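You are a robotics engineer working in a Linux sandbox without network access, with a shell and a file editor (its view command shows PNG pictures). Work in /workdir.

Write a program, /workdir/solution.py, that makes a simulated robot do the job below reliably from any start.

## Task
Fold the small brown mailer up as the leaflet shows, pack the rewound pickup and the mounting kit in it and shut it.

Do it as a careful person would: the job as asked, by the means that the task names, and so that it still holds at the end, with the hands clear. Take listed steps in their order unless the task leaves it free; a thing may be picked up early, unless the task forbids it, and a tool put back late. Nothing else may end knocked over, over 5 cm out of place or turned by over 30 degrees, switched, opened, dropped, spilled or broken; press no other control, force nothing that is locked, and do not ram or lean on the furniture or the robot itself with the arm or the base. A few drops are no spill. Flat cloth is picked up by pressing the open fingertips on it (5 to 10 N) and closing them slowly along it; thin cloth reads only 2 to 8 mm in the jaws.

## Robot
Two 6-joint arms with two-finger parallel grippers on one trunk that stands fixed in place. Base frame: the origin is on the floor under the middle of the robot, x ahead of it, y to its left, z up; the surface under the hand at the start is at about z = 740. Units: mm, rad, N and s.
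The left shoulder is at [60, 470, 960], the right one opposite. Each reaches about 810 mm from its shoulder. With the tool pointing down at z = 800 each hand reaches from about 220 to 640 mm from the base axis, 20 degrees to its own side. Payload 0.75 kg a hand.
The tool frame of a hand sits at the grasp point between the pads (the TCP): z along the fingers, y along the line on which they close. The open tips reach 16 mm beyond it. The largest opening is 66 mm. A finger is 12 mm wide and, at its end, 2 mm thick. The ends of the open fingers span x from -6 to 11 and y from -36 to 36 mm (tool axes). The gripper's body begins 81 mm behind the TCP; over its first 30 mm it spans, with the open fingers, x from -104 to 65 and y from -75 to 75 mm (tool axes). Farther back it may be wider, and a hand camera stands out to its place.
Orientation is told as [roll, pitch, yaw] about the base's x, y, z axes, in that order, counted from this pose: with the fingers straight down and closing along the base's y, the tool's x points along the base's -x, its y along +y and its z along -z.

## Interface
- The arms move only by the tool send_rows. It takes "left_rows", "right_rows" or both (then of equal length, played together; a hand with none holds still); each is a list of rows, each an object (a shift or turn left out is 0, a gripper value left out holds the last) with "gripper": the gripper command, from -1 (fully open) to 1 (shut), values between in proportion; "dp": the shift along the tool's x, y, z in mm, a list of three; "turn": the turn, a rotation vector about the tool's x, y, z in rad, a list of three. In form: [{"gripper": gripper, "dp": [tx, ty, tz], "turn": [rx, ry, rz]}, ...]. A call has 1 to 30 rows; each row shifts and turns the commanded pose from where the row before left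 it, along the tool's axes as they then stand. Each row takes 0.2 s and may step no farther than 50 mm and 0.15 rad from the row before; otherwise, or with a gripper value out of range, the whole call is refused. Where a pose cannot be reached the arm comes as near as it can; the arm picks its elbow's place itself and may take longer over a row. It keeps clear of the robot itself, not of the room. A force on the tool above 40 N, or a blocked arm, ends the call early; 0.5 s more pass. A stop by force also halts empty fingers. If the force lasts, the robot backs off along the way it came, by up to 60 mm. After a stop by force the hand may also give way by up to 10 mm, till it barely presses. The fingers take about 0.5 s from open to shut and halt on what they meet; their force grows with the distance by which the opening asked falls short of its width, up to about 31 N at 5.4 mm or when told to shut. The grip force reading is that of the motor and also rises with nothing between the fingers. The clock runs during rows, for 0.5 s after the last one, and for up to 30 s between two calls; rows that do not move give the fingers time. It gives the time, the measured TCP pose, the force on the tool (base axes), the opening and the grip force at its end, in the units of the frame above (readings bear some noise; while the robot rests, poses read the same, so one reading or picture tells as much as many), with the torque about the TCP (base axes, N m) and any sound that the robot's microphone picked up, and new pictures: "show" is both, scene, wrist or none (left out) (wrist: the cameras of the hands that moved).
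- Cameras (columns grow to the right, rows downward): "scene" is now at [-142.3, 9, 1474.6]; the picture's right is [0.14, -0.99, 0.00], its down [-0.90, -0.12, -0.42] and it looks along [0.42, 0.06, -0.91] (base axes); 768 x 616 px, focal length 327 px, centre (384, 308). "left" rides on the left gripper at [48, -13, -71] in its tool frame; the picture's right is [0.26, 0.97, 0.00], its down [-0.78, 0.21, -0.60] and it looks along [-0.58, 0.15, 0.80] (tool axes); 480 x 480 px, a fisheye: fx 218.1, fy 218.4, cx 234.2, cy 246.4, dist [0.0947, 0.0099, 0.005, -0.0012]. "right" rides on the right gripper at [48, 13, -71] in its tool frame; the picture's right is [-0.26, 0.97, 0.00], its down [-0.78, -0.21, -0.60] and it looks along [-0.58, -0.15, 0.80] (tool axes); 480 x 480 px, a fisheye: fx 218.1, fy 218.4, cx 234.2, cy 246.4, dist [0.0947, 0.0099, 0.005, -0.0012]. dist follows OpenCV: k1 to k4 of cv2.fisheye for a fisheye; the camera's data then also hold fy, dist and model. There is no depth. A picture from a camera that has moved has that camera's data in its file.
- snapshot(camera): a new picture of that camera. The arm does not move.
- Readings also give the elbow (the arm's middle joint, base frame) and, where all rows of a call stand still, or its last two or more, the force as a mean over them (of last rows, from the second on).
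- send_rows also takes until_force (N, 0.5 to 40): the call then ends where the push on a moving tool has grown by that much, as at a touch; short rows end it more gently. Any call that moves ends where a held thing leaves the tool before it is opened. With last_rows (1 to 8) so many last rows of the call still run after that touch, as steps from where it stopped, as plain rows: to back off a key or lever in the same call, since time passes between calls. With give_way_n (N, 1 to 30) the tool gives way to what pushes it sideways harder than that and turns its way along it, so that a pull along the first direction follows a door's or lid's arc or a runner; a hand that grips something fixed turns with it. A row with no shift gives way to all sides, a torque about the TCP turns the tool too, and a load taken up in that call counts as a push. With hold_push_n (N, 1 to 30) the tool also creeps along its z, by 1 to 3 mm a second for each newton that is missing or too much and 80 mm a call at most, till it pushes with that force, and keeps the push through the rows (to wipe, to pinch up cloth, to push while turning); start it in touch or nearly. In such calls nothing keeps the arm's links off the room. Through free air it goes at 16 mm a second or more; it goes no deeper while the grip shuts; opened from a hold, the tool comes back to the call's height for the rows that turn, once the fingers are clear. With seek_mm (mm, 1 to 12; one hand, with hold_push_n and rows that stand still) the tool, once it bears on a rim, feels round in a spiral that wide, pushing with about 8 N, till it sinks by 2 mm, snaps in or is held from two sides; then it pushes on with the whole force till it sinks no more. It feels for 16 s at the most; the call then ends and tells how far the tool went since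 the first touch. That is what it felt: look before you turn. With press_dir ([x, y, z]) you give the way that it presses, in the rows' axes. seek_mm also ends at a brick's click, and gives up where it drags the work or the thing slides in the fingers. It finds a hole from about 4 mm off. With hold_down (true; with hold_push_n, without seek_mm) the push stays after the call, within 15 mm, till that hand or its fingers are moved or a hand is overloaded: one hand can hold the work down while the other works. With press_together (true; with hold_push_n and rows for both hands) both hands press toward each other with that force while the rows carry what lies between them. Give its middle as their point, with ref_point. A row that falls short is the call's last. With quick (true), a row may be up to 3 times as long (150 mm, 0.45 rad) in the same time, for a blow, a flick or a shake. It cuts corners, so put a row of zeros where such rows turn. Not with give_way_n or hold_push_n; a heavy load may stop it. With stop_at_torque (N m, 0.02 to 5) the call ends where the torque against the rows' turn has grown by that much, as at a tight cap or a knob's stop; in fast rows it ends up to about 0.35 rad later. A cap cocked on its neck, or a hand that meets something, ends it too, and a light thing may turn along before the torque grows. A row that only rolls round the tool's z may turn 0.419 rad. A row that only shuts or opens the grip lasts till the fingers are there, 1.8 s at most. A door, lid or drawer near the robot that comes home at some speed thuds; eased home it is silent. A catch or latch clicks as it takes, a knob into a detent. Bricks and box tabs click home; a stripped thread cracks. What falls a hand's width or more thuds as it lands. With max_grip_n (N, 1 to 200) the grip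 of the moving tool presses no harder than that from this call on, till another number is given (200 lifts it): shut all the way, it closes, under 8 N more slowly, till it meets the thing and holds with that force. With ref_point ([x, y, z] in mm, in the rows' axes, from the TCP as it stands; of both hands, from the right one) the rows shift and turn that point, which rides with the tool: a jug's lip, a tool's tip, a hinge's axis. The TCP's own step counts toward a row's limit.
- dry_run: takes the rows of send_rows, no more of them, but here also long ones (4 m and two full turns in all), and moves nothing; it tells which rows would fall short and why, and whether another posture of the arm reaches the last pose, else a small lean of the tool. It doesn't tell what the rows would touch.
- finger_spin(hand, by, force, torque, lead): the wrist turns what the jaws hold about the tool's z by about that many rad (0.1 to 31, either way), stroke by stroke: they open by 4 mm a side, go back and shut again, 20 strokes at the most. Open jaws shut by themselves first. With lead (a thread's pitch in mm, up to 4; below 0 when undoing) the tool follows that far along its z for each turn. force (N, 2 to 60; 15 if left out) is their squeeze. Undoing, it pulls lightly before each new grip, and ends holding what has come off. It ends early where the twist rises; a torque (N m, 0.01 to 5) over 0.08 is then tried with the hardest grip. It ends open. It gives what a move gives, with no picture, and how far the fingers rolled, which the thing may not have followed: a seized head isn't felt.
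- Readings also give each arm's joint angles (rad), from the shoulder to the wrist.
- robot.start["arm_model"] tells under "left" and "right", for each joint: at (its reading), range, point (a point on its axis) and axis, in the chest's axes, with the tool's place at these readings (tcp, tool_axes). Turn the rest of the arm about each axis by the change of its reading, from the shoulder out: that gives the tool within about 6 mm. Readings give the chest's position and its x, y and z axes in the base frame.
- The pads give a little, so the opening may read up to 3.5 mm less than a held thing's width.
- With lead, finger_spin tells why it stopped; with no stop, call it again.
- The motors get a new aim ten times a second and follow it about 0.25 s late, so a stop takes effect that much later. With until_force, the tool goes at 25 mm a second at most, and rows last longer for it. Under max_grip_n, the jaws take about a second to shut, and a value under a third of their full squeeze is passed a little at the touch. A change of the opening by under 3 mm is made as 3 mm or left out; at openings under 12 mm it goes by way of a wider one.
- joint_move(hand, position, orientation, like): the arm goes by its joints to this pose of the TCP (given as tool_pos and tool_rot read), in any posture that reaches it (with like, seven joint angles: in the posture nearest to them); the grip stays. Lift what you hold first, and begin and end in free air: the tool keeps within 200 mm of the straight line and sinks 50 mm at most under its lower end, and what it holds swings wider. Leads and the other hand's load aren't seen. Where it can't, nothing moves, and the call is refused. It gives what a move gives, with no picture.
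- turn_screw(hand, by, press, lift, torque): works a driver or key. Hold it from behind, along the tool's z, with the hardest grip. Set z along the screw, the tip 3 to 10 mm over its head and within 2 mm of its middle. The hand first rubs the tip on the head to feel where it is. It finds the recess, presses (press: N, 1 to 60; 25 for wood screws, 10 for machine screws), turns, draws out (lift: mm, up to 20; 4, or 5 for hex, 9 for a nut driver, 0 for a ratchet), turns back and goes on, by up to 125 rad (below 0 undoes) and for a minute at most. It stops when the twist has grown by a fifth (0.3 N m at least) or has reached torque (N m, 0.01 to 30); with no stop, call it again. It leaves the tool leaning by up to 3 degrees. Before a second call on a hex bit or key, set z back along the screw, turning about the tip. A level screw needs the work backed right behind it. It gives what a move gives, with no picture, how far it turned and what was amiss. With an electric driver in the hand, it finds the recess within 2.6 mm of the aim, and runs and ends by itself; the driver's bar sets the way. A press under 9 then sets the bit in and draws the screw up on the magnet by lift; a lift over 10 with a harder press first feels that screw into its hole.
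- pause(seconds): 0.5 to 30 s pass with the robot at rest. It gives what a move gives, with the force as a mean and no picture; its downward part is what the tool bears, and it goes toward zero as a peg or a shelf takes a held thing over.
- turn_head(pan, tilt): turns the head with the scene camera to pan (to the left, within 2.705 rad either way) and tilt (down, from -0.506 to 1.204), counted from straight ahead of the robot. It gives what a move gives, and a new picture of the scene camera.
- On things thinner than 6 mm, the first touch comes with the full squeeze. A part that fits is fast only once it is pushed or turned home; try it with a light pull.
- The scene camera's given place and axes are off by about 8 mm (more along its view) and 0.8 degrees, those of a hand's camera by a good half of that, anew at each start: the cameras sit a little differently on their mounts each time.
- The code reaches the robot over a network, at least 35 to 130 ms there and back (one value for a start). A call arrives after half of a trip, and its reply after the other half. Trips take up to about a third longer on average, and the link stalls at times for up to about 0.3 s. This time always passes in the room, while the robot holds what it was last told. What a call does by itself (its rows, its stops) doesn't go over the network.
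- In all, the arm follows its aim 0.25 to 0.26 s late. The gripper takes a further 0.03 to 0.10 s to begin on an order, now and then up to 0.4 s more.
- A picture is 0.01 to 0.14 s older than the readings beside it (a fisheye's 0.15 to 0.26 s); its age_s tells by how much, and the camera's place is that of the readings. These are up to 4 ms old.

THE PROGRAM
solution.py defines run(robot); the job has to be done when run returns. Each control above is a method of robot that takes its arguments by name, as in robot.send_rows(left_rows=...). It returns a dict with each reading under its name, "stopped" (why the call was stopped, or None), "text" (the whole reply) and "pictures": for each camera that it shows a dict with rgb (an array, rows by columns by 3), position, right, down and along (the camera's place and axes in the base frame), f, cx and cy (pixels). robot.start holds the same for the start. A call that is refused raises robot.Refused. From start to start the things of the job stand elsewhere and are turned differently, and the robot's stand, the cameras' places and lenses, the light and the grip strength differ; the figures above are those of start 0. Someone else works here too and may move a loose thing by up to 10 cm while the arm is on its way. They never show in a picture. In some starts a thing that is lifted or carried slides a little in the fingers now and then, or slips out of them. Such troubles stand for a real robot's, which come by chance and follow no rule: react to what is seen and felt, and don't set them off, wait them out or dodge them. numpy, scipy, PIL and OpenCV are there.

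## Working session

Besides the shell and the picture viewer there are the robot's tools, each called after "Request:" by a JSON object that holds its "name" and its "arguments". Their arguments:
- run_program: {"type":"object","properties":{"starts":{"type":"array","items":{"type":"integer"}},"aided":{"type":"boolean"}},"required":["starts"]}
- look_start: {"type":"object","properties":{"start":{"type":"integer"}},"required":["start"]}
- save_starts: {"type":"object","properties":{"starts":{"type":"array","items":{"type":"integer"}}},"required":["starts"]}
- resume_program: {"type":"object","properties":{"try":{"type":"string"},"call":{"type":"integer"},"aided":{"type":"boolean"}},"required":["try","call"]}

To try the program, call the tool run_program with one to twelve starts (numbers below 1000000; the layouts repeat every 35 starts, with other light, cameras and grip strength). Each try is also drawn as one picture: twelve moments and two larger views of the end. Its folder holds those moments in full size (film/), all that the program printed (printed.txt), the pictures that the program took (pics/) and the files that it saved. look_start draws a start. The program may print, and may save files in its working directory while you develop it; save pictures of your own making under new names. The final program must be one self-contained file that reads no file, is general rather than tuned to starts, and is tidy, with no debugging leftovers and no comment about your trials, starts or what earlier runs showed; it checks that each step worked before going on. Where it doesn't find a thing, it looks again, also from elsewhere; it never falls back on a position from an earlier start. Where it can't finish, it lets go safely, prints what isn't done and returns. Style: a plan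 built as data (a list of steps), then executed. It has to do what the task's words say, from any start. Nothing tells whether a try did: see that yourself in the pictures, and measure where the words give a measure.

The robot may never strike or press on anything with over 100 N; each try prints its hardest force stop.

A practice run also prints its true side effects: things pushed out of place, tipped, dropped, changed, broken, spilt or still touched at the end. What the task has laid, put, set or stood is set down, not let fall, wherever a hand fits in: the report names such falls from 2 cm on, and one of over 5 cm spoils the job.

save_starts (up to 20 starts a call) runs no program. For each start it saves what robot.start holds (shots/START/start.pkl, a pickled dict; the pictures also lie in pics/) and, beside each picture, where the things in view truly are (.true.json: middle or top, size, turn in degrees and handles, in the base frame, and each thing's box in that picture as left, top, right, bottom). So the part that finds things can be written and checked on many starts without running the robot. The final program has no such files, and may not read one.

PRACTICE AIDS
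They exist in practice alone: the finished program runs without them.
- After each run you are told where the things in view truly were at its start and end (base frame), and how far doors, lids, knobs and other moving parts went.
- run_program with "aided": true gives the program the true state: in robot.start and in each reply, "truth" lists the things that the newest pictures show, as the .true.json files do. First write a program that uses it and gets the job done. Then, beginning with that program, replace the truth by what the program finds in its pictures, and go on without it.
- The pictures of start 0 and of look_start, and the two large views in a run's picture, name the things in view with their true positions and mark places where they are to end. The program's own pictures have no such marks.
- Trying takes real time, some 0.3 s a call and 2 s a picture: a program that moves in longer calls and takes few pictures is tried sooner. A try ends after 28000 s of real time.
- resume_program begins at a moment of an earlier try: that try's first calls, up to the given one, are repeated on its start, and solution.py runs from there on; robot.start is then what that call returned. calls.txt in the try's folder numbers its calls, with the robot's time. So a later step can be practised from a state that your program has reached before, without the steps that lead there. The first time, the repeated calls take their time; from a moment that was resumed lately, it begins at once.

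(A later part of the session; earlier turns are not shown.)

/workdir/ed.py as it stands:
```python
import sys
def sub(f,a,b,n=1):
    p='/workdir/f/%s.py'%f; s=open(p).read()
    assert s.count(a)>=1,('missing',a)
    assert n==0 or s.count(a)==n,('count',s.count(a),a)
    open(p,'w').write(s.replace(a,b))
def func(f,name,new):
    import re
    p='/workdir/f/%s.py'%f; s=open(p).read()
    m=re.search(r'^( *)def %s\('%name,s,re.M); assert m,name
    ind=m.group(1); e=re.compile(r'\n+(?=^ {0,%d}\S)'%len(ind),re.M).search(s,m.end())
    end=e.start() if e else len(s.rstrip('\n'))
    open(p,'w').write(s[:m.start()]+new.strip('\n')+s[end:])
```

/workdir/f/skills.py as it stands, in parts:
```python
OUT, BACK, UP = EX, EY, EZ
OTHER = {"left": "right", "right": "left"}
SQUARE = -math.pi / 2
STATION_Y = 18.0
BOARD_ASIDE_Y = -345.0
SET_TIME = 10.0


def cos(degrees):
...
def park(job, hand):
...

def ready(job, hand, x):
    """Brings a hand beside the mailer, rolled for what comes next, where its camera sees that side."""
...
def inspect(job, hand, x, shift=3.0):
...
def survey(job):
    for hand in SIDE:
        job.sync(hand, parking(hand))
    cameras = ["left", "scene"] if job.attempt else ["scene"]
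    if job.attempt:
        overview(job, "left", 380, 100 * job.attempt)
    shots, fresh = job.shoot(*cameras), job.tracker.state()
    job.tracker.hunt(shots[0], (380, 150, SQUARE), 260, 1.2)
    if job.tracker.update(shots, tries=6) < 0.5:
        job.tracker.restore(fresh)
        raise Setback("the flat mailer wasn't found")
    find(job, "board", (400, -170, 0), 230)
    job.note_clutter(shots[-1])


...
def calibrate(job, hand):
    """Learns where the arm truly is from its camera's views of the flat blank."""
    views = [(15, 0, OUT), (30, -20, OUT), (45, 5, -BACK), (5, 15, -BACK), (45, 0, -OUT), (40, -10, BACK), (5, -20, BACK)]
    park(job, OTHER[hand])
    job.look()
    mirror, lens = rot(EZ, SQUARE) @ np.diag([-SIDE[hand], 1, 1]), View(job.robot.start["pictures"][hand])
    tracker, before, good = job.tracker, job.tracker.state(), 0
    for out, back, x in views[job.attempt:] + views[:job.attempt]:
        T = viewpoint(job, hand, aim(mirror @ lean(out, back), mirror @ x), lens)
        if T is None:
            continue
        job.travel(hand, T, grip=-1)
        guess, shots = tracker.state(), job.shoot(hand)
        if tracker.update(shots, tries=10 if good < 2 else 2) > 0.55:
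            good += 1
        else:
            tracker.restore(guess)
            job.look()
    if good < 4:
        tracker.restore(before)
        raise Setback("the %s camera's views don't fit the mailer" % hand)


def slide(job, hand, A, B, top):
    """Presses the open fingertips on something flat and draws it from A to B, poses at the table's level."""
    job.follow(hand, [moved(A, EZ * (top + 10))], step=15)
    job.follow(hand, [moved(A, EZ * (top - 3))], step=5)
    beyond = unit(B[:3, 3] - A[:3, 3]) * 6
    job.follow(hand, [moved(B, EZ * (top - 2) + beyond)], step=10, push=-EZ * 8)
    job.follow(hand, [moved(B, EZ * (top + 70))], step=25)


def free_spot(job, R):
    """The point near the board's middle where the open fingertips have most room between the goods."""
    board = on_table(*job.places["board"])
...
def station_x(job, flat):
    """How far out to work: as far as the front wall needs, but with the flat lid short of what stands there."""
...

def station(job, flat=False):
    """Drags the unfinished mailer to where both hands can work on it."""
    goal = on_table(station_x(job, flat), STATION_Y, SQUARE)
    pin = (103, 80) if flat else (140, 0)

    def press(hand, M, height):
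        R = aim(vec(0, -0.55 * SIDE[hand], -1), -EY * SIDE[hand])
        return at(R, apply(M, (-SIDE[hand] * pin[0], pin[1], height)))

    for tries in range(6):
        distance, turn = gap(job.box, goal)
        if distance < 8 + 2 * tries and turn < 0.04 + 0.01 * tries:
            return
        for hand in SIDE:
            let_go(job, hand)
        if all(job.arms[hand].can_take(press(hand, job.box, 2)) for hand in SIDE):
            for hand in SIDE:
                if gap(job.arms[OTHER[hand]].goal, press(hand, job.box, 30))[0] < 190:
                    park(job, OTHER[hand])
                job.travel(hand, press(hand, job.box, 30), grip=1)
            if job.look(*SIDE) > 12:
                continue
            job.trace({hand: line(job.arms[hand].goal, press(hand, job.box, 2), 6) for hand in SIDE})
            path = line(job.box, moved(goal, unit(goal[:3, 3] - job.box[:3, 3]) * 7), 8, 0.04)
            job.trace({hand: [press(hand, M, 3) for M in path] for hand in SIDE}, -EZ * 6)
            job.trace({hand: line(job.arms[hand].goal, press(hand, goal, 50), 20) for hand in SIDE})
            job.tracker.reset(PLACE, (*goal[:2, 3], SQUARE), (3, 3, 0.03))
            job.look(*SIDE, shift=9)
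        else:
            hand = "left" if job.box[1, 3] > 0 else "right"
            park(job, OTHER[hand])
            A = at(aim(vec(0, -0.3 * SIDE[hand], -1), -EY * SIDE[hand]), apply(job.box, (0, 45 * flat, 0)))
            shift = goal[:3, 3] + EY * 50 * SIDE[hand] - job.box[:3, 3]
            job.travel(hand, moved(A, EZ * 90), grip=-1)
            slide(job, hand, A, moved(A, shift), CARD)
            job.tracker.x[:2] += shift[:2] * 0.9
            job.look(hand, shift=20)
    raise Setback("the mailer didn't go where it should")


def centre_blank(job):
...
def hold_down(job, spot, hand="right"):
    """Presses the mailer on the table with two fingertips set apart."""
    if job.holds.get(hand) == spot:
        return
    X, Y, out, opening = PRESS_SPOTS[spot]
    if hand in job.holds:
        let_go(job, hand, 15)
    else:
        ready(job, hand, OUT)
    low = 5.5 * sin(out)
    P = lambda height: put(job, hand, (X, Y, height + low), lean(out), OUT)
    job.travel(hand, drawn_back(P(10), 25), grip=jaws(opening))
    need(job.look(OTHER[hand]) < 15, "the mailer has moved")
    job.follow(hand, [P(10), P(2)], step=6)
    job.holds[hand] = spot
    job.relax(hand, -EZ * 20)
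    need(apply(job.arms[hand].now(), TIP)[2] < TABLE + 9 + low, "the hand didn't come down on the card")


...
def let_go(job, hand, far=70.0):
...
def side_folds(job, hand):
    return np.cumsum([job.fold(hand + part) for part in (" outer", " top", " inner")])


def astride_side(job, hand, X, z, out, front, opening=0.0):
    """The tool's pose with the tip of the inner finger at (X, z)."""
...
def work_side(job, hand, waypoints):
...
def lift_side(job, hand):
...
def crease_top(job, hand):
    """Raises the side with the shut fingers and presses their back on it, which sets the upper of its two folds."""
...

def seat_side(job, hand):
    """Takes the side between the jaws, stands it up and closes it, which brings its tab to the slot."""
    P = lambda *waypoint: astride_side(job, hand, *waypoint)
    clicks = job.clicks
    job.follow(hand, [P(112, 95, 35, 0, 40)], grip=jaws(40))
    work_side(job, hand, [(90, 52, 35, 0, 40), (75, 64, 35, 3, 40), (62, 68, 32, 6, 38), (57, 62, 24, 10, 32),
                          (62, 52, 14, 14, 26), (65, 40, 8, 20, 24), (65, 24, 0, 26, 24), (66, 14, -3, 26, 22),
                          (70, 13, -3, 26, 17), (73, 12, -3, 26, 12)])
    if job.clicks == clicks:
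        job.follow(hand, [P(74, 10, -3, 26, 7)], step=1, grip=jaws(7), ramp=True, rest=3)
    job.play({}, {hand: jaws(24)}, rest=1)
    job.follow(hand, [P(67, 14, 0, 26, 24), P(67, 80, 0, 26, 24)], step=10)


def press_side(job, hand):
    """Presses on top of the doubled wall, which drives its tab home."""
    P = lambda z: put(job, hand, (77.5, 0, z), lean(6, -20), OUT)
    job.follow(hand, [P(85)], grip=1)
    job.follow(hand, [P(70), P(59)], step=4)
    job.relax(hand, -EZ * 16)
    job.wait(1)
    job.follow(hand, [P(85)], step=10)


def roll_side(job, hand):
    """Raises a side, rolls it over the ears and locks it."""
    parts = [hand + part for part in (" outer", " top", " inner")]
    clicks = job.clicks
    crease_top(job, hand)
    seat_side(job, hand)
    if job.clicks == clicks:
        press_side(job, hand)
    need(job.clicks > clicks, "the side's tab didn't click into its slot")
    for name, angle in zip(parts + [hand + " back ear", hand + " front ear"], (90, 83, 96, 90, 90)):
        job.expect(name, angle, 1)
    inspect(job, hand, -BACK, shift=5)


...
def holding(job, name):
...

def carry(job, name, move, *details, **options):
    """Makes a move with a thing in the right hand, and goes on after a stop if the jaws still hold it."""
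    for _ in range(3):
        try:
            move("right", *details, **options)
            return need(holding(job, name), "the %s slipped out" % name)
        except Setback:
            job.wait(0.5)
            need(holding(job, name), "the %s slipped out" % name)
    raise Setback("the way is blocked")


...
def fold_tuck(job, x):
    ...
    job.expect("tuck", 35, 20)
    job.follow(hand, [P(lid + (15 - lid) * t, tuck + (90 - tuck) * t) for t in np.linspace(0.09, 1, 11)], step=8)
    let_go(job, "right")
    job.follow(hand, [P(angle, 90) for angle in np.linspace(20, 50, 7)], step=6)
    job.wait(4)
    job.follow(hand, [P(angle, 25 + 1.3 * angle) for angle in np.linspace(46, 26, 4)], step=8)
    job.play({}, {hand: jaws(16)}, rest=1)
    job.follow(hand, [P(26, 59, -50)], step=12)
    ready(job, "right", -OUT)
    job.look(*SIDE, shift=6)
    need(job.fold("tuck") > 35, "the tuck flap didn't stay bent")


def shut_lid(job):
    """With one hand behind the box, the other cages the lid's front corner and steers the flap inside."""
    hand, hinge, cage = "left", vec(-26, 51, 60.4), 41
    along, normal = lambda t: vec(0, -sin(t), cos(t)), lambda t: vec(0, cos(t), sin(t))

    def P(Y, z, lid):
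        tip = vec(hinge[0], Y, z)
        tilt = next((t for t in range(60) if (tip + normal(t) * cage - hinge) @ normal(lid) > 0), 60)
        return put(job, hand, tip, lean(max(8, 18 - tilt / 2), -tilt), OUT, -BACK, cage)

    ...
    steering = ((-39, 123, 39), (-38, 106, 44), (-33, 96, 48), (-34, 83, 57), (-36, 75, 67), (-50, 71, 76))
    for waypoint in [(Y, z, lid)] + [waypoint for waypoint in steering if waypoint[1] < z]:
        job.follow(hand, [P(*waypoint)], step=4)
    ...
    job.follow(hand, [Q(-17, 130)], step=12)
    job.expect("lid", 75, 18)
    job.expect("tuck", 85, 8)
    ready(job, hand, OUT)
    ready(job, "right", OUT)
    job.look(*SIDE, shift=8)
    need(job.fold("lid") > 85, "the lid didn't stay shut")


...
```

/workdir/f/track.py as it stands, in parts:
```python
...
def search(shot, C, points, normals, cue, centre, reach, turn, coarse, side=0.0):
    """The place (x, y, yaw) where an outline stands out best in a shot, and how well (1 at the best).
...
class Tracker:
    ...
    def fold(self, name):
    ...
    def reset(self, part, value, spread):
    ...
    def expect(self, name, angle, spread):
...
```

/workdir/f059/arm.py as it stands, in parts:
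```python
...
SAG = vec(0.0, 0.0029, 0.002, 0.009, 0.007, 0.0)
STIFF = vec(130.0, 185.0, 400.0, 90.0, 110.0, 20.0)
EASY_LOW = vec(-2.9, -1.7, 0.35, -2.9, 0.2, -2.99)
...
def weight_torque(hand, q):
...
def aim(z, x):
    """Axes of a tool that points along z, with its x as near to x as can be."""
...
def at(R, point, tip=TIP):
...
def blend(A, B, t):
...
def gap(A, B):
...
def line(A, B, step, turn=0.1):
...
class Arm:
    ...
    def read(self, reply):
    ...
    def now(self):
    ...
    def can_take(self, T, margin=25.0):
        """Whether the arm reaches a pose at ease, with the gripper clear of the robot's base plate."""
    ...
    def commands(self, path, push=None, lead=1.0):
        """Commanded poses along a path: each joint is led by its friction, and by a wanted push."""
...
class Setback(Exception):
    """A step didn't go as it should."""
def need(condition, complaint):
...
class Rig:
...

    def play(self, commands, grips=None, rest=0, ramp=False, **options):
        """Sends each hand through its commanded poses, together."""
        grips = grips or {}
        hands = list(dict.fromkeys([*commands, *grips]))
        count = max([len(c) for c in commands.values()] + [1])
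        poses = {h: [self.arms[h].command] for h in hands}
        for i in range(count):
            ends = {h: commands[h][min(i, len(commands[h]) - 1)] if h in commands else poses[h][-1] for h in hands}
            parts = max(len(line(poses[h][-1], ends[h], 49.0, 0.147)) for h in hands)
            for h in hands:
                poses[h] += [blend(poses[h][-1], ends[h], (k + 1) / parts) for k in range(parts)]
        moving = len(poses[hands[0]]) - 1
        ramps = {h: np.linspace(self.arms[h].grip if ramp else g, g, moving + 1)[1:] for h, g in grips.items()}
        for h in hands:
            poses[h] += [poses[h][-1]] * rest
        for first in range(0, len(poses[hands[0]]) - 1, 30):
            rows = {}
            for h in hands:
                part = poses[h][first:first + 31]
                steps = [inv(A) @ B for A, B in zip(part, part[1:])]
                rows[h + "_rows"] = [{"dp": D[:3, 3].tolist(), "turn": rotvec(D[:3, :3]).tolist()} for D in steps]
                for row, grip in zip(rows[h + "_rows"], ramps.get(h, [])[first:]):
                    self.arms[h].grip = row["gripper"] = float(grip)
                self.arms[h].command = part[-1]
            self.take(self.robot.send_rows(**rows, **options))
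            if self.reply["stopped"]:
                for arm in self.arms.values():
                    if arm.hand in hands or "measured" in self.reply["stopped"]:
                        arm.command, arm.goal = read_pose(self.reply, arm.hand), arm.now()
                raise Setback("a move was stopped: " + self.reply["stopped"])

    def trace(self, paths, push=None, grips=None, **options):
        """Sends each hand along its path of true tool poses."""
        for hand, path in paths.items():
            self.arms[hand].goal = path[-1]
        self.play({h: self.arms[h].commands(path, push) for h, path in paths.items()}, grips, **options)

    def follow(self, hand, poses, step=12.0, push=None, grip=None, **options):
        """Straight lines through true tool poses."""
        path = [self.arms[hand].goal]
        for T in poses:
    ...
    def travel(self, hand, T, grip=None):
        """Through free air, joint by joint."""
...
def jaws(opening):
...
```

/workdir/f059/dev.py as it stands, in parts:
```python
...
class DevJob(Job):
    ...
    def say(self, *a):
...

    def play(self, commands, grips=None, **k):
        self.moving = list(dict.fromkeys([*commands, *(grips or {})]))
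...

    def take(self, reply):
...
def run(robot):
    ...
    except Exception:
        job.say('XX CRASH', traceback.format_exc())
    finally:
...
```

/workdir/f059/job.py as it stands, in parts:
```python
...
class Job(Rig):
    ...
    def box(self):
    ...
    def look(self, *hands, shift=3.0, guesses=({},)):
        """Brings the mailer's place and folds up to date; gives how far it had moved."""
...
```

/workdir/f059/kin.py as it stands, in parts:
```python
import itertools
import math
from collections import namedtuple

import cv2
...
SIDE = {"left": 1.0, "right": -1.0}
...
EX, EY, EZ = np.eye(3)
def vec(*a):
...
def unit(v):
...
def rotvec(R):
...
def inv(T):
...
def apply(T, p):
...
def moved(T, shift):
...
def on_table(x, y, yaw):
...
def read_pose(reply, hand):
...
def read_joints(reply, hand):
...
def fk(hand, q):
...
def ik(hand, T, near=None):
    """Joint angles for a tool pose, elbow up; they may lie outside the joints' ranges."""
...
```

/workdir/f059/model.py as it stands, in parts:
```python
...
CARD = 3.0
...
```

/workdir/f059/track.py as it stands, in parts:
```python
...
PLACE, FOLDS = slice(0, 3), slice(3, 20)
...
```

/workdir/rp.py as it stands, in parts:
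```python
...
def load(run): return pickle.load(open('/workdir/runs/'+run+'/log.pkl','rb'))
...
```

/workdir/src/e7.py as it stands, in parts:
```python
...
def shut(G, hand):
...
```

```bash
cd /workdir; cat > e1.py <<'E'
exec(open('/workdir/ed.py').read())
sub('kin','import math\n','import math\nimport re\n')
func('arm','play','''
    def play(self, commands, grips=None, rest=0, ramp=False, **options):
        """Sends each hand through its commanded poses, together."""
        grips = grips or {}
        hands = list(dict.fromkeys([*commands, *grips]))
        poses = {h: [self.arms[h].command] for h in hands}
        for i in range(max([len(c) for c in commands.values()] + [1])):
            ends = {h: commands[h][min(i, len(commands[h]) - 1)] if h in commands else poses[h][-1] for h in hands}
            parts = max(len(line(poses[h][-1], ends[h], 49.0, 0.147)) for h in hands)
            for h in hands:
                poses[h] += [blend(poses[h][-1], ends[h], (k + 1) / parts) for k in range(parts)]
        moving = len(poses[hands[0]]) - 1
        ramps = {h: np.linspace(self.arms[h].grip if ramp else g, g, moving + 1)[1:] for h, g in grips.items()}
        for h in hands:
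            poses[h] += [poses[h][-1]] * rest
        for first in range(0, moving + rest, 30):
            rows = {}
            for h in hands:
                part = poses[h][first:first + 31]
                steps = [inv(A) @ B for A, B in zip(part, part[1:])]
                rows[h + "_rows"] = [{"dp": D[:3, 3].tolist(), "turn": rotvec(D[:3, :3]).tolist()} for D in steps]
                for row, grip in zip(rows[h + "_rows"], ramps.get(h, [])[first:]):
                    self.arms[h].grip = row["gripper"] = float(grip)
                self.arms[h].command = part[-1]
            self.take(self.robot.send_rows(**rows, **options))
            if self.reply["stopped"]:
                done = first + self.recover(hands)
                for h in grips:
                    self.arms[h].grip = ramps[h][min(done, moving) - 1]
                return self.play({h: poses[h][done + 1:] or poses[h][-1:] for h in hands}, grips, 0, ramp, **options)

    def recover(self, hands):
        """After a stop, gives the row to go on from: card that leaves the fingers is no cause for breaking off."""
        stop, idle = self.reply["stopped"], {h: [arm.command] for h, arm in self.arms.items() if h not in hands}
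        for hand, arm in self.arms.items():
            if hand in hands or "measured" in stop:
                arm.command = read_pose(self.reply, hand)
        row = re.search(r"row (\\d+).*left the tool", stop)
        if row is None:
            for arm in self.arms.values():
                arm.goal = arm.now()
            raise Setback("a move was stopped: " + stop)
        if idle:
            self.play(idle)
        return max(int(row[1]), 1)
''')
func('skills','slide','''
def slide(job, hand, A, B, top):
    """Presses the open fingertips on something flat and draws it from A to B, poses at the table's level."""
    job.follow(hand, [moved(A, EZ * (top + 15))], step=15)
    job.follow(hand, [moved(A, EZ * top)], step=5)
    touch = job.arms[hand].now()[2, 3] - A[2, 3]
    beyond = unit(B[:3, 3] - A[:3, 3]) * 6
    path = [moved(A, EZ * (touch - 2)), moved(B, EZ * (touch - 2) + beyond)]
    job.follow(hand, path, step=10, push=-EZ * 9)
    job.follow(hand, [moved(B, EZ * (top + 70))], step=25)
''')
func('skills','station','''
def station(job, flat=False):
    """Drags the unfinished mailer to where both hands can work on it."""
    goal = on_table(station_x(job, flat), STATION_Y, SQUARE)

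    def press(hand, M, pin, height):
        R = aim(vec(0, -0.55 * SIDE[hand], -1), -EY * SIDE[hand])
        return at(R, apply(M, (-SIDE[hand] * pin[0], pin[1], height)))

    def reachable_pin(hand):
        pins = [(103, 80)] * flat + [(140, 0), (175, 0)]
        return next((pin for pin in pins if job.arms[hand].can_take(press(hand, job.box, pin, 2))), None)

    for tries in range(6):
        distance, turn = gap(job.box, goal)
        if distance < 8 + 2 * tries and turn < 0.04 + 0.01 * tries:
            return
        for hand in SIDE:
            let_go(job, hand)
        pins = {hand: reachable_pin(hand) for hand in SIDE}
        P = lambda hand, M, height: press(hand, M, pins[hand], height)
        if all(pins.values()):
            for hand in SIDE:
                if gap(job.arms[OTHER[hand]].goal, P(hand, job.box, 30))[0] < 190:
                    park(job, OTHER[hand])
                job.travel(hand, P(hand, job.box, 30), grip=1)
            if job.look(*SIDE) > 12:
                continue
            job.trace({hand: line(job.arms[hand].goal, P(hand, job.box, 2), 6) for hand in SIDE})
            path = line(job.box, moved(goal, unit(goal[:3, 3] - job.box[:3, 3]) * 7), 8, 0.04)
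            job.trace({hand: [P(hand, M, 3) for M in path] for hand in SIDE}, -EZ * 6)
            job.trace({hand: line(job.arms[hand].goal, P(hand, goal, 50), 20) for hand in SIDE})
            job.tracker.reset(PLACE, (*goal[:2, 3], SQUARE), (3, 3, 0.03))
            job.look(*SIDE, shift=9)
        else:
            hand = "left" if job.box[1, 3] > 0 else "right"
            park(job, OTHER[hand])
            A = at(aim(vec(0, -0.3 * SIDE[hand], -1), -EY * SIDE[hand]), apply(job.box, (0, 45 * flat, 0)))
            shift = goal[:3, 3] + EY * max(50 - 20 * tries, 0) * SIDE[hand] - job.box[:3, 3]
            job.travel(hand, moved(A, EZ * 90), grip=-1)
            slide(job, hand, A, moved(A, shift), CARD)
            job.tracker.x[:2] += shift[:2] * 0.9
            job.look(hand, shift=20)
    raise Setback("the mailer didn't go where it should")
''')
func('skills','seat_side','''
def seat_side(job, hand):
    """Takes the side between the jaws, stands it up and closes it, which brings its tab to the slot."""
    P = lambda *waypoint: astride_side(job, hand, *waypoint)
    job.travel(hand, P(112, 95, 35, 0, 40), grip=jaws(40))
    work_side(job, hand, [(92, 62, 35, 0, 40), (75, 66, 35, 3, 40), (62, 68, 32, 6, 38), (57, 62, 24, 10, 32),
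                          (62, 52, 14, 14, 26), (65, 40, 8, 20, 24), (65, 25, 0, 26, 24), (66, 17, -3, 26, 22),
                          (70, 15, -3, 26, 17), (73, 13, -3, 26, 12)])
    if not job.clicks:
        job.follow(hand, [P(74, 10, -3, 26, 7)], step=1, grip=jaws(7), ramp=True, rest=3)
    job.play({}, {hand: jaws(24)}, rest=1)
    job.follow(hand, [P(67, 14, 0, 26, 24), P(67, 80, 0, 26, 24)], step=10)
''')
sub('skills','''    job.follow(hand, [P(85)], grip=1)
    job.follow(hand, [P(70), P(59)], step=4)''','''    job.travel(hand, P(85), grip=1)
    job.follow(hand, [P(70), P(59)], step=4)''')
func('skills','roll_side','''
def view_side(job, hand):
    """Finds out how far a side is rolled; gives whether it stands."""
    parts = [hand + part for part in SIDE_PARTS]
    for part in parts:
        job.expect(part, 55, 32)
    ready(job, hand, -BACK)
    states = ((3, 3, 35), (5, 10, 58), (45, 10, 50), (50, 52, 40), (47, 35, 72), (90, 70, 108), (90, 83, 96))
    job.look(hand, shift=8, guesses=[dict(zip(parts, state)) for state in states])
    return job.fold(parts[0]) > 80


def roll_side(job, hand):
    """Raises a side, rolls it over the ears and locks it."""
    if job.attempt:
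        view_side(job, hand)
        lift_side(job, hand)
    else:
        job.clicks = 0
    if side_folds(job, hand)[1] < 68:
        crease_top(job, hand)
    if not job.clicks:
        seat_side(job, hand)
    stands = job.clicks or view_side(job, hand)
    if stands and not job.clicks:
        press_side(job, hand)
    need(job.clicks or stands and job.attempt == 2, "the side's tab didn't click into its slot")
    for part, angle in zip(SIDE_PARTS + (" back ear", " front ear"), (90, 83, 96, 90, 90)):
        job.expect(hand + part, angle, 1)
    inspect(job, hand, -BACK, shift=5)
''')
sub('skills','''for part in (" outer", " top", " inner")])''','''for part in SIDE_PARTS])''')
sub('skills','SET_TIME = 10.0\n','SET_TIME = 10.0\nSIDE_PARTS = (" outer", " top", " inner")\n')
func('skills','carry','''
def carry(job, name, move, *details, **options):
    move("right", *details, **options)
    need(holding(job, name), "the %s slipped out" % name)
''')
sub('skills','''def shut_lid(job):
''','''def view_lid(job, *hands):
    """Finds out how far the lid is down; gives whether it is shut."""
    job.expect("lid", 65, 28)
    job.expect("tuck", 80, 22)
    job.look(*hands, shift=8, guesses=[{"lid": lid, "tuck": tuck} for lid, tuck in ((91, 88), (70, 103), (30, 55))])
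    return job.fold("lid") > 86


def shut_lid(job):
''')
sub('skills','''    if job.attempt:
        inspect(job, hand, -BACK, shift=8)
    if job.fold("lid") > 85:
        return
    ready(job, "right", -OUT)
''','''    ready(job, "right", -OUT)
    if job.attempt:
        ready(job, hand, OUT)
        if view_lid(job, *SIDE):
            return
''')
sub('skills','''    job.expect("lid", 75, 18)
    job.expect("tuck", 85, 8)
    ready(job, hand, OUT)
    ready(job, "right", OUT)
    job.look(*SIDE, shift=8)
    need(job.fold("lid") > 85, "the lid didn't stay shut")
''','''    ready(job, hand, OUT)
    ready(job, "right", OUT)
    need(view_lid(job, *SIDE), "the lid didn't stay shut")
''')
sub('skills','''    job.look()
    need(job.fold("lid") > 85, "the lid has come open")''','''    need(view_lid(job), "the lid has come open")''')
func('cam','rays','')
s=open('/workdir/f/cam.py').read().rstrip('\n')+'\n'; open('/workdir/f/cam.py','w').write(s)
E
python3 e1.py; tail -5 f/cam.py; grep -n "rays(" *.py f/*.py | head -3; ./mk -r 059_start36 16 -a 2 -s 17
```

```text
    def within(self, uv):
        size = vec(*self.rgb.shape[1::-1])
        inside = ((uv > 5) & (uv < size - 6)).all(-1)
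        return inside if self.dist is None else inside & (np.linalg.norm(uv - self.c, axis=-1) < 250)
solution.py:152:    def rays(self, uv):
resume 059_start36 367
```

Request:
{"name": "resume_program", "arguments": {"try": "059_start36", "call": 367, "aided": true}}

```text
start 36: the program ran to its end; ended at 698 s after 26 calls; force stops 0; side effects: parcel goods was pushed out of place; pickup mailer is still touched; pickup mailer left side is still touched; pickup mailer left inner is still touched; picture: runs/061_start36/film.png
truly, at the start (base frame, mm): small brown mailer middle [354.0, 240.0, 741.0], turned -105.0 degrees; rewound pickup middle [405.0, -15.0, 756.0], turned 164.0 degrees; small brown mailer inside top [358.0, 239.0, 743.0], turned -105.0 degrees; mounting kit middle [383.0, -94.0, 756.0], turned 164.0 degrees; order board middle [393.0, -57.0, 744.0], turned 164.0 degrees; small brown mailer right inner wall middle [308.0, 68.0, 741.0], turned to -0.0 degrees (shut 90.0, open 0.0); small brown mailer right wall top middle [316.0, 99.0, 741.0], turned to -0.0 degrees (shut 90.0, open 0.0); small brown mailer right back ear middle [404.0, 121.0, 741.0], turned to 0.0 degrees (shut 90.0, open 0.0); small brown mailer right outer wall middle [325.0, 131.0, 741.0], turned to -0.0 degrees (shut 90.0, open 0.0); small brown mailer right lid wing middle [485.0, 108.0, 741.0], turned to 0.0 degrees (shut 90.0, open 0.0); small brown mailer right front ear middle [251.0, 162.0, 741.0], turned to -0.0 degrees (shut 90.0, open 0.0); small brown mailer left inner wall middle [400.0, 412.0, 741.0], turned to -0.0 degrees (shut 90.0, open 0.0); small brown mailer left wall top middle [391.0, 381.0, 741.0], turned to -0.0 degrees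 (shut 90.0, open 0.0); small brown mailer left outer wall middle [383.0, 349.0, 741.0], turned to -0.0 degrees (shut 90.0, open 0.0); small brown mailer left back ear middle [457.0, 318.0, 741.0], turned to 0.0 degrees (shut 90.0, open 0.0); small brown mailer left front ear middle [303.0, 359.0, 741.0], turned to -0.0 degrees (shut 90.0, open 0.0)
truly, at the end (base frame, mm): small brown mailer middle [393.0, 8.0, 742.0], turned -92.0 degrees; rewound pickup middle [396.0, -298.0, 756.0], turned 156.0 degrees; small brown mailer inside top [397.0, 8.0, 743.0], turned -92.0 degrees; mounting kit middle [362.0, -378.0, 756.0], turned 162.0 degrees; small brown mailer left inner wall middle [395.0, 85.0, 774.0], turned to 108.9 degrees (shut 90.0, open 0.0); small brown mailer left outer wall middle [395.0, 92.0, 771.0], turned to 89.8 degrees (shut 90.0, open 0.0); small brown mailer left front ear middle [363.0, 89.0, 772.0], turned to 89.5 degrees (shut 90.0, open 0.0); small brown mailer left wall top middle [395.0, 89.0, 802.0], turned to 69.5 degrees (shut 90.0, open 0.0); small brown mailer left back ear middle [427.0, 88.0, 772.0], turned to 89.5 degrees (shut 90.0, open 0.0); small brown mailer right outer wall middle [390.0, -104.0, 742.0], turned to 0.1 degrees (shut 90.0, open 0.0); small brown mailer right back ear middle [450.0, -95.0, 769.0], turned to -13.1 degrees (shut 90.0, open 0.0); small brown mailer right front ear middle [331.0, -92.0, 769.0], turned to -13.6 degrees (shut 90.0, open 0.0); small brown mailer right wall top middle [389.0, -137.0, 742.0], turned to 0.9 degrees (shut 90.0, open 0.0); small brown mailer back wall middle [448.0, 7.0, 771.0], turned to 84.1 degrees (shut 90.0, open 0.0); small brown mailer front wall middle [339.0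, 10.0, 771.0], turned to 84.1 degrees (shut 90.0, open 0.0); small brown mailer left lid wing middle [457.0, 100.0, 850.0], turned to 1.4 degrees (shut 90.0, open 0.0)
truly, parts that move: small brown mailer right inner wall turns from 90 (shut) to 0 (open) degrees: -0 at the start, -0 to 0.1 on the way, 0.1 at the end; small brown mailer right wall top turns from 90 (shut) to 0 (open) degrees: -0 at the start, -0 to 0.9 on the way, 0.9 at the end; small brown mailer right back ear turns from 90 (shut) to 0 (open) degrees: 0 at the start, -13.1 to 0 on the way, -13.1 at the end; small brown mailer right outer wall turns from 90 (shut) to 0 (open) degrees: -0 at the start, -0 to 0.1 on the way, 0.1 at the end; small brown mailer right lid wing turns from 90 (shut) to 0 (open) degrees: 0 at the start, 0 to 0 on the way, 0 at the end; small brown mailer right front ear turns from 90 (shut) to 0 (open) degrees: -0 at the start, -13.6 to -0 on the way, -13.6 at the end; small brown mailer left inner wall turns from 90 (shut) to 0 (open) degrees: -0 at the start, -0 to 108.9 on the way, 108.9 at the end; small brown mailer left wall top turns from 90 (shut) to 0 (open) degrees: -0 at the start, -0 to 91.9 on the way, 69.5 at the end
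```

```bash
cd /workdir; cat runs/061_start36/out.txt | cut -c1-220
```

```text
-- 16 roll and lock the left side from call 370 t 650.4
  371 crease_top:6 l at -235 -1 49 err -1 1 -3 F 1 4 4 op 0 | | 392 10 -91 
  372 crease_top:7 l at -204 -1 10 err 0 -0 -2 F -4 -9 6 op 0 | | 392 10 -91 
  373 crease_top:8 l at -122 -1 59 err -2 0 -3 F -3 -3 -8 op 0 | li=40 lo=55 | 392 10 -91 
  374 work_side:2 l at -101 -1 65 err -0 -0 -3 F -7 -11 7 op 0 | front=85 lfe=87 lo=75 | 392 10 -91 
  375 work_side:2 l at -86 -1 70 err -1 0 -2 F -7 -11 5 op 0 | lbe=89 lo=87 | 392 10 -91 
  376 work_side:2 l at -80 -1 70 err -3 1 2 F -12 -11 10 op 0 | lbe=105 lfe=102 lo=91 lt=11 | 393 10 -91 
  377 work_side:2 l at -73 -0 65 err -2 4 3 F -16 -13 12 op 0 | lbe=120 lfe=115 lt=66 | 394 9 -92 
  378 work_side:2 l at -66 -2 64 err 0 3 6 F -11 -12 14 op 0 | lbe=105 lfe=104 | 394 9 -92 
  379 crease_top:10 l at -66 -1 63 err 0 0 -1 F -3 -5 14 op 0 | lbe=98 lfe=97 li=38 lt=81 | 394 9 -92 
  380 crease_top:11 | lbe=90 lfe=90 lt=92 | 394 9 -92 
  381 crease_top:12 l at -128 -6 78 err -0 0 -2 F 5 10 -7 op 0 | lbe=85 lfe=85 lo=51 lt=54 | 394 9 -92 
  382 seat_side:3 l at -129 -7 82 err 1 -0 -1 F -1 -1 -7 op 40 | | 394 9 -92 
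  383 work_side:2 l at -111 -6 48 err -0 0 -2 F -8 -10 7 op 40 | li=46 lt=70 | 394 9 -92 
  384 work_side:2 l at -94 -6 54 err -1 -1 -1 F -3 -1 -7 op 40 | lo=60 lt=66 | 394 9 -92 
  385 work_side:2 l at -81 -4 57 err -0 -1 -1 F -2 -0 -6 op 37 | back=84 li=43 lo=75 lt=61 | 394 9 -92 
  386 work_side:2 l at -75 -3 55 err -1 -0 -0 F -10 -10 4 op 33 | lbe=88 lfe=88 lo=84 lt=65 | 394 9 -92 
  387 work_side:2 l at -76 -3 50 err 1 -1 1 F -11 -9 4 op 25 | li=55 lt=78 | 394 9 -92 
  388 work_side:2 l at -77 -2 40 err 3 -1 1 F -8 -7 4 op 24 | li=65 lo=88 lt=88 | 394 9 -92 
  389 work_side:2 l at -76 -0 27 err 4 -1 2 F -10 -7 5 op 25 | li=71 lt=92 | 394 9 -92 
  390 work_side:2 l at -74 0 23 err 6 0 5 F -10 -8 8 op 23 | | 394 9 -92 
  391 work_side:2 l at -76 1 22 err 6 1 7 F 4 -1 13 op 18 | li=92 lt=77 | 394 9 -92 
!! 392 work_side:2 stopped in row 1 (left hand): the held thing left the tool; the commanded pose is now the measured one []
  392 work_side:2 l at -79 1 16 err 3 1 3 F -5 -2 -0 op 11 | li=109 lt=70 | 394 8 -92 
  393 recover:12 r at 59 4 7 err -0 4 -0 F -3 5 12 op 30 | | 394 8 -92 
XX CRASH Traceback (most recent call last):
  File "solution.py", line 1870, in run
    skill(job, *details)
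    ~~~~~^^^^^^^^^^^^^^^
  File "solution.py", line 1407, in roll_side
    seat_side(job, hand)
    ~~~~~~~~~^^^^^^^^^^^
  File "solution.py", line 1367, in seat_side
    work_side(job, hand, [(92, 62, 35, 0, 40), (75, 66, 35, 3, 40), (62, 68, 32, 6, 38), (57, 62, 24, 10, 32),
    ~~~~~~~~~^^^^^^^^^^^^^^^^^^^^^^^^^^^^^^^^^^^^^^^^^^^^^^^^^^^^^^^^^^^^^^^^^^^^^^^^^^^^^^^^^^^^^^^^^^^^^^^^^
                          (62, 52, 14, 14, 26), (65, 40, 8, 20, 24), (65, 25, 0, 26, 24), (66, 17, -3, 26, 22),
                          ^^^^^^^^^^^^^^^^^^^^^^^^^^^^^^^^^^^^^^^^^^^^^^^^^^^^^^^^^^^^^^^^^^^^^^^^^^^^^^^^^^^^^
                          (70, 15, -3, 26, 17), (73, 13, -3, 26, 12)])
                          ^^^^^^^^^^^^^^^^^^^^^^^^^^^^^^^^^^^^^^^^^^^^
  File "solution.py", line 1331, in work_side
    job.follow(hand, [astride_side(job, hand, *waypoint)], step=5, grip=jaws(waypoint[-1]), ramp=True)
    ~~~~~~~~~~^^^^^^^^^^^^^^^^^^^^^^^^^^^^^^^^^^^^^^^^^^^^^^^^^^^^^^^^^^^^^^^^^^^^^^^^^^^^^^^^^^^^^^^^
  File "solution.py", line 420, in follow
    self.trace({hand: path[1:]}, push, None if grip is None else {hand: grip}, **options)
    ~~~~~~~~~~^^^^^^^^^^^^^^^^^^^^^^^^^^^^^^^^^^^^^^^^^^^^^^^^^^^^^^^^^^^^^^^^^^^^^^^^^^^
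  File "solution.py", line 413, in trace
    self.play({h: self.arms[h].commands(path, push) for h, path in paths.items()}, grips, **options)
    ~~~~~~~~~^^^^^^^^^^^^^^^^^^^^^^^^^^^^^^^^^^^^^^^^^^^^^^^^^^^^^^^^^^^^^^^^^^^^^^^^^^^^^^^^^^^^^^^
  File "solution.py", line 1816, in play
    Job.play(self, commands, grips, **k)
    ~~~~~~~~^^^^^^^^^^^^^^^^^^^^^^^^^^^^
  File "solution.py", line 392, in play
    return self.play({h: poses[h][done + 1:] or poses[h][-1:] for h in hands}, grips, 0, ramp, **options)
           ~~~~~~~~~^^^^^^^^^^^^^^^^^^^^^^^^^^^^^^^^^^^^^^^^^^^^^^^^^^^^^^^^^^^^^^^^^^^^^^^^^^^^^^^^^^^^^
TypeError: DevJob.play() takes from 2 to 3 positional arguments but 5 were given
```

```bash
cd /workdir; python3 - <<'E'
exec(open('/workdir/ed.py').read())
sub('dev','def play(self, commands, grips=None, **k):','def play(self, commands, grips=None, *a, **k):')
sub('dev','Job.play(self, commands, grips, **k)','Job.play(self, commands, grips, *a, **k)')
sub('dev',"job.say('XX CRASH', traceback.format_exc())","job.say('XX CRASH', traceback.format_exc()[-600:])")
sub('skills','''(66, 17, -3, 26, 22),
                          (70, 15, -3, 26, 17), (73, 13, -3, 26, 12)])''','''(66, 15, -3, 26, 22),
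                          (70, 13, -3, 26, 17), (73, 11, -3, 26, 12)])''')
sub('skills','P(74, 10, -3, 26, 7)','P(74, 8, -3, 26, 7)')
E
./mk -r 059_start36 16 -a 2 -s 17
```

```text
resume 059_start36 367
```

Request:
{"name": "resume_program", "arguments": {"try": "059_start36", "call": 367, "aided": true}}

```text
start 36: the program ran to its end; ended at 735 s after 47 calls; force stops 0; side effects: parcel goods was pushed out of place; pickup mailer is still touched; picture: runs/062_start36/film.png
truly, at the start (base frame, mm): small brown mailer middle [354.0, 240.0, 741.0], turned -105.0 degrees; rewound pickup middle [405.0, -15.0, 756.0], turned 164.0 degrees; small brown mailer inside top [358.0, 239.0, 743.0], turned -105.0 degrees; mounting kit middle [383.0, -94.0, 756.0], turned 164.0 degrees; order board middle [393.0, -57.0, 744.0], turned 164.0 degrees; small brown mailer right inner wall middle [308.0, 68.0, 741.0], turned to -0.0 degrees (shut 90.0, open 0.0); small brown mailer right wall top middle [316.0, 99.0, 741.0], turned to -0.0 degrees (shut 90.0, open 0.0); small brown mailer right back ear middle [404.0, 121.0, 741.0], turned to 0.0 degrees (shut 90.0, open 0.0); small brown mailer right outer wall middle [325.0, 131.0, 741.0], turned to -0.0 degrees (shut 90.0, open 0.0); small brown mailer right lid wing middle [485.0, 108.0, 741.0], turned to 0.0 degrees (shut 90.0, open 0.0); small brown mailer right front ear middle [251.0, 162.0, 741.0], turned to -0.0 degrees (shut 90.0, open 0.0); small brown mailer left inner wall middle [400.0, 412.0, 741.0], turned to -0.0 degrees (shut 90.0, open 0.0); small brown mailer left wall top middle [391.0, 381.0, 741.0], turned to -0.0 degrees (shut 90.0, open 0.0); small brown mailer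 left outer wall middle [383.0, 349.0, 741.0], turned to -0.0 degrees (shut 90.0, open 0.0); small brown mailer left back ear middle [457.0, 318.0, 741.0], turned to 0.0 degrees (shut 90.0, open 0.0); small brown mailer left front ear middle [303.0, 359.0, 741.0], turned to -0.0 degrees (shut 90.0, open 0.0)
truly, at the end (base frame, mm): small brown mailer middle [395.0, 7.0, 741.0], turned -93.0 degrees; rewound pickup middle [396.0, -298.0, 756.0], turned 156.0 degrees; small brown mailer inside top [399.0, 7.0, 743.0], turned -93.0 degrees; mounting kit middle [362.0, -378.0, 756.0], turned 162.0 degrees; small brown mailer right outer wall middle [390.0, -106.0, 742.0], turned to 0.1 degrees (shut 90.0, open 0.0); small brown mailer right back ear middle [447.0, -97.0, 769.0], turned to -13.0 degrees (shut 90.0, open 0.0); small brown mailer right front ear middle [333.0, -92.0, 769.0], turned to -13.6 degrees (shut 90.0, open 0.0); small brown mailer right wall top middle [388.0, -138.0, 742.0], turned to 0.9 degrees (shut 90.0, open 0.0); small brown mailer back wall middle [447.0, 5.0, 771.0], turned to 88.3 degrees (shut 90.0, open 0.0); small brown mailer front wall middle [342.0, 10.0, 771.0], turned to 88.4 degrees (shut 90.0, open 0.0); small brown mailer right lid wing middle [444.0, -89.0, 851.0], turned to 0.0 degrees (shut 90.0, open 0.0); small brown mailer right inner wall middle [387.0, -170.0, 742.0], turned to 0.1 degrees (shut 90.0, open 0.0); small brown mailer left lid wing middle [452.0, 98.0, 851.0], turned to 1.4 degrees (shut 90.0, open 0.0); small brown mailer lid middle [448.0, 5.0, 850.0], turned to 1.1 degrees (shut 90.0, open 0.0); small brown mailer left wall top middle [398.0, 87.0, 801.0], turned to 80.9 degrees (shut 90.0, open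 0.0); small brown mailer left inner wall middle [398.0, 84.0, 773.0], turned to 98.3 degrees (shut 90.0, open 0.0)
truly, parts that move: small brown mailer right inner wall turns from 90 (shut) to 0 (open) degrees: -0 at the start, -0 to 0.1 on the way, 0.1 at the end; small brown mailer right wall top turns from 90 (shut) to 0 (open) degrees: -0 at the start, -0 to 0.9 on the way, 0.9 at the end; small brown mailer right back ear turns from 90 (shut) to 0 (open) degrees: 0 at the start, -13.1 to 0 on the way, -13 at the end; small brown mailer right outer wall turns from 90 (shut) to 0 (open) degrees: -0 at the start, -0 to 0.1 on the way, 0.1 at the end; small brown mailer right lid wing turns from 90 (shut) to 0 (open) degrees: 0 at the start, 0 to 0 on the way, 0 at the end; small brown mailer right front ear turns from 90 (shut) to 0 (open) degrees: -0 at the start, -13.6 to -0 on the way, -13.6 at the end; small brown mailer left inner wall turns from 90 (shut) to 0 (open) degrees: -0 at the start, -0 to 108.2 on the way, 98.3 at the end; small brown mailer left wall top turns from 90 (shut) to 0 (open) degrees: -0 at the start, -0 to 92.1 on the way, 80.9 at the end
```

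```bash
cd /workdir; cat runs/062_start36/out.txt | cut -c1-220 | tail -n +8
```

```text
  377 work_side:2 l at -69 0 67 err 2 4 5 F -7 -9 8 op 0 | lbe=96 lfe=95 li=50 lt=49 | 394 9 -92 
  378 work_side:2 l at -66 -1 64 err 0 3 6 F -11 -12 13 op 0 | lbe=101 lfe=100 lt=60 | 394 9 -92 
  379 crease_top:10 l at -66 -0 64 err 0 0 -1 F -1 -3 15 op 0 | li=38 lt=69 | 394 9 -92 
  380 crease_top:11 | lbe=89 lfe=89 lt=92 | 394 9 -92 
  381 crease_top:12 l at -129 -4 78 err -1 0 -2 F 5 9 -7 op 0 | lbe=85 lfe=85 lo=50 lt=52 | 394 9 -92 
  382 seat_side:3 l at -130 -5 81 err 1 -0 -2 F -2 -2 -7 op 40 | | 394 9 -92 
  383 work_side:2 l at -110 -4 49 err 1 0 -2 F -8 -10 6 op 40 | li=47 lt=70 | 394 9 -92 
  384 work_side:2 l at -94 -4 55 err 0 -0 0 F 1 2 -6 op 40 | lo=60 lt=65 | 394 9 -92 
  385 work_side:2 l at -81 -3 57 err -1 -1 -1 F -2 -2 -7 op 37 | back=84 li=44 lo=74 lt=61 | 394 9 -92 
  386 work_side:2 l at -75 -2 55 err -1 -0 -1 F -10 -11 4 op 31 | lbe=89 lfe=89 lo=85 lt=65 | 394 9 -92 
  387 work_side:2 l at -76 -2 50 err 1 -1 1 F -12 -10 4 op 25 | li=54 lt=78 | 394 9 -92 
  388 work_side:2 l at -77 -2 40 err 3 -2 2 F -10 -8 4 op 25 | li=66 lo=88 lt=86 | 394 9 -92 
  389 work_side:2 l at -76 1 26 err 4 -1 1 F -10 -8 5 op 25 | li=71 lt=92 | 394 9 -92 
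!! 390 work_side:2 stopped in row 2 (left hand): the held thing left the tool; the commanded pose is now the measured one []
  390 work_side:2 l at -75 1 18 err 4 -0 2 F -4 -2 0 op 21 | li=87 lt=81 | 394 9 -92 
  391 recover:12 r at 60 4 7 err -0 3 -1 F -3 5 12 op 30 | | 394 9 -92 
  392 work_side:2 l at -75 1 19 err 4 -0 3 F -8 -8 -1 op 21 | | 394 9 -92 
  393 work_side:2 l at -76 2 19 err 6 2 5 F 8 1 4 op 16 | li=99 lt=72 | 394 8 -92 
!! 394 work_side:2 stopped in row 1 (left hand): the held thing left the tool; the commanded pose is now the measured one []
  394 work_side:2 l at -80 2 18 err 3 3 7 F -5 -3 -0 op 10 | li=108 | 395 7 -92 
  395 recover:12 r at 58 4 7 err -1 3 -1 F -1 2 13 op 30 | li=103 lt=76 | 395 7 -92 
  396 work_side:2 l at -79 2 17 err 4 3 6 F 6 3 1 op 13 | | 395 7 -92 
  397 seat_side:8 l at -80 2 17 err 3 4 9 F -18 -11 6 op 9 | | 395 7 -93 
  398 seat_side:9 l at -77 2 18 err 5 4 9 F -10 -8 4 op 24 | | 395 6 -93 
  399 seat_side:10 l at -80 2 92 err 4 5 12 F -3 -1 -9 op 24 | | 395 6 -93 
  400 ready:5 l at -191 -19 129 err 3 4 9 F 8 13 -3 op 24 | | 395 7 -93 
L 403 view_side:7 sl share 0.96 off -1.1 -1.7 0.3° lt 86/77~15
  404 press_side:3 l at -75 -0 96 err 4 2 11 F -12 -8 2 op 0 | | 395 6 -93 
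  405 press_side:4 l at -74 1 70 err 4 3 11 F 4 2 5 op 0 | | 395 6 -93 
  406 press_side:5 l at -75 -1 65 err -0 -2 -4 F -2 -2 2 op 0 | | 395 6 -93 
  407 press_side:6 | li=100 lt=80 | 395 7 -93 
!! 408 press_side:7  ['heard: click']
  408 press_side:7 l at -73 2 97 err 6 4 12 F -3 -1 -8 op 0 | back=88 front=88 | 395 7 -93 
  409 ready:5 l at -190 -9 129 err 1 4 9 F 6 13 -3 op 0 | | 395 7 -93 
L 412 roll_side:17 sl share 0.96 off -0.9 -1.0 0.2°
-- END 414 t 734.4 kit 386 -15 16 0 kup 305 15 16 0
```

```bash
cd /workdir; cat > t7.py <<'E'
exec(open('rp.py').read().split("if __name__")[0])
for run in sorted(glob.glob('runs/0[56]*/log.pkl')):
    if int(run[5:8])<57: continue
    log=[d for d in pickle.load(open(run,'rb')) if d['kind']=='move']
    for i,d in enumerate(log):
        if d['stopped']:
            print(run[5:16],d['n'],d['where'],d['stopped'][:75])
            for h in SIDE:
                q=ik(h,read_pose(d,h),read_joints(d,h)); s=fk(h,q-SAG*weight_torque(h,q))[:3,3]-fk(h,q)[:3,3]
                p=log[i-1]; before=p['cmd'][h][:3,3]-read_pose(p,h)[:3,3]
                out=[]
                for e in log[i+1:i+22]:
                    if e['stopped']: break
                    if np.linalg.norm(e['goal'][h][:3,3]-d['now'][h][:3,3])>45 and (not out or np.linalg.norm(e['goal'][h][:3,3]-g)>5):
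                        g=e['goal'][h][:3,3]; out.append('%s %s'%(e['where'],np.round(e['now'][h][:3,3]-g).astype(int)))
                print('    ',h,'sag',np.round(s).astype(int),'cmd-read before',np.round(before).astype(int),'moved',np.round(read_pose(log[i+1],h)[:3,3]-read_pose(p,h)[:3,3]).astype(int),out[:3])
E
python3 t7.py
```

```text
057_start7/ 236 scoop:11 stopped in row 1 (left hand): the force on the tool passed its limit at 40 
     left sag [ 4 -5 10] cmd-read before [ 3 -8  7] moved [0 0 0] ['stand_down:10 [ 2 -2  8]', 'stand_down:11 [ 0  1 -1]', 'station:19 [-3  0  0]']
     right sag [ 4  4 13] cmd-read before [ -6  -8 -19] moved [0 0 0] ['let_go:9 [4 4 9]', 'stand_down:11 [-2 -1 -3]', 'station:19 [ 0  0 -1]']
058_start17 529 grasp:23 stopped in row 3 (right hand): the held thing left the tool; the commanded 
     left sag [2 0 5] cmd-read before [1 1 4] moved [0 0 0] []
     right sag [4 2 6] cmd-read before [5 1 2] moved [ 0 -2 39] ['stand_down:10 [1 1 3]', 'ready:5 [ 1 -1  0]', 'park:3 [1 3 0]']
058_start17 555 grasp:23 stopped in row 3 (right hand): the held thing left the tool; the commanded 
     left sag [2 0 5] cmd-read before [2 0 3] moved [0 0 0] []
     right sag [4 2 6] cmd-read before [ 5  1 10] moved [ 2  0 35] ['stand_down:10 [2 1 4]']
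059_start40 451 work_side:2 stopped in row 2 (left hand): the force on the tool passed its limit at 40 
     left sag [ 4 -4 14] cmd-read before [ -3   4 -14] moved [-1 -4 -1] ['stand_down:10 [ 2 -2  9]', 'stand_down:11 [-1  1 -3]']
     right sag [ 5  4 14] cmd-read before [ -6  -9 -20] moved [0 0 0] ['let_go:15 [3 2 8]', 'stand_down:11 [-1 -1 -2]']
059_start57 559 shut_lid:29 stopped in row 4 (left hand): the held thing left the tool; the commanded p
     left sag [ 3 -5 16] cmd-read before [ 8  3 -3] moved [-6  3 -4] ['stand_down:10 [ 2 -1 11]', 'stand_down:11 [ 0  1 -2]', 'ready:5 [-1  0 -1]']
     right sag [ 5  4 18] cmd-read before [ 4  5 28] moved [-1  1  1] ['let_go:13 [ 4  3 11]', 'stand_down:11 [-2 -1 -3]', 'park:3 [0 1 0]']
059_start67 614 slide:5 stopped in row 3 (right hand): the force on the tool passed its limit at 41
     left sag [2 0 5] cmd-read before [-1  2  7] moved [0 0 0] []
     right sag [5 1 8] cmd-read before [-3 -2 -8] moved [3 5 0] ['stand_down:10 [ 3 -5  5]', 'stand_down:11 [-1  0 -1]', 'park:3 [0 0 0]']
060_start36 392 work_side:2 stopped in row 1 (left hand): the held thing left the tool; the commanded p
     left sag [ 4 -6 14] cmd-read before [ 0  7 -5] moved [-1  4 -9] ['stand_down:10 [ 3 -4 12]', 'stand_down:11 [-1  0 -2]']
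     right sag [ 5  4 14] cmd-read before [ -9  -8 -21] moved [0 0 0] ['let_go:15 [ 4  4 10]', 'stand_down:11 [-2 -2 -2]']
061_start36 392 work_side:2 stopped in row 1 (left hand): the held thing left the tool; the commanded p
     left sag [ 4 -6 14] cmd-read before [ 1  6 -5] moved [ 1  3 -6] []
     right sag [ 5  4 14] cmd-read before [ -9  -8 -21] moved [1 0 0] []
062_start36 390 work_side:2 stopped in row 2 (left hand): the held thing left the tool; the commanded p
     left sag [ 4 -6 14] cmd-read before [ 3 -2  5] moved [ 0 -2 -8] []
     right sag [ 5  4 14] cmd-read before [ -9  -8 -21] moved [1 0 0] []
062_start36 394 work_side:2 stopped in row 1 (left hand): the held thing left the tool; the commanded p
     left sag [ 4 -6 14] cmd-read before [ 0  6 -3] moved [ 1  2 -1] ['seat_side:10 [ 4 -4 12]', 'ready:5 [ 3 -3  9]', 'press_side:3 [ 1 -4 11]']
     right sag [ 5  4 14] cmd-read before [-10  -8 -21] moved [0 0 0] []
```

```bash
cd /workdir; python3 - <<'E'
exec(open('/workdir/ed.py').read())
sub('arm','''                arm.command = read_pose(self.reply, hand)
        row''','''                arm.command = fk(hand, arm.q - SAG_KEPT * SAG * weight_torque(hand, arm.q))
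        row''')
sub('arm','STIFF = vec(','SAG_KEPT = 0.8\nSTIFF = vec(')
E
./mk; rm -rf f063; cp -r f f063
```

```text
(no output)
```

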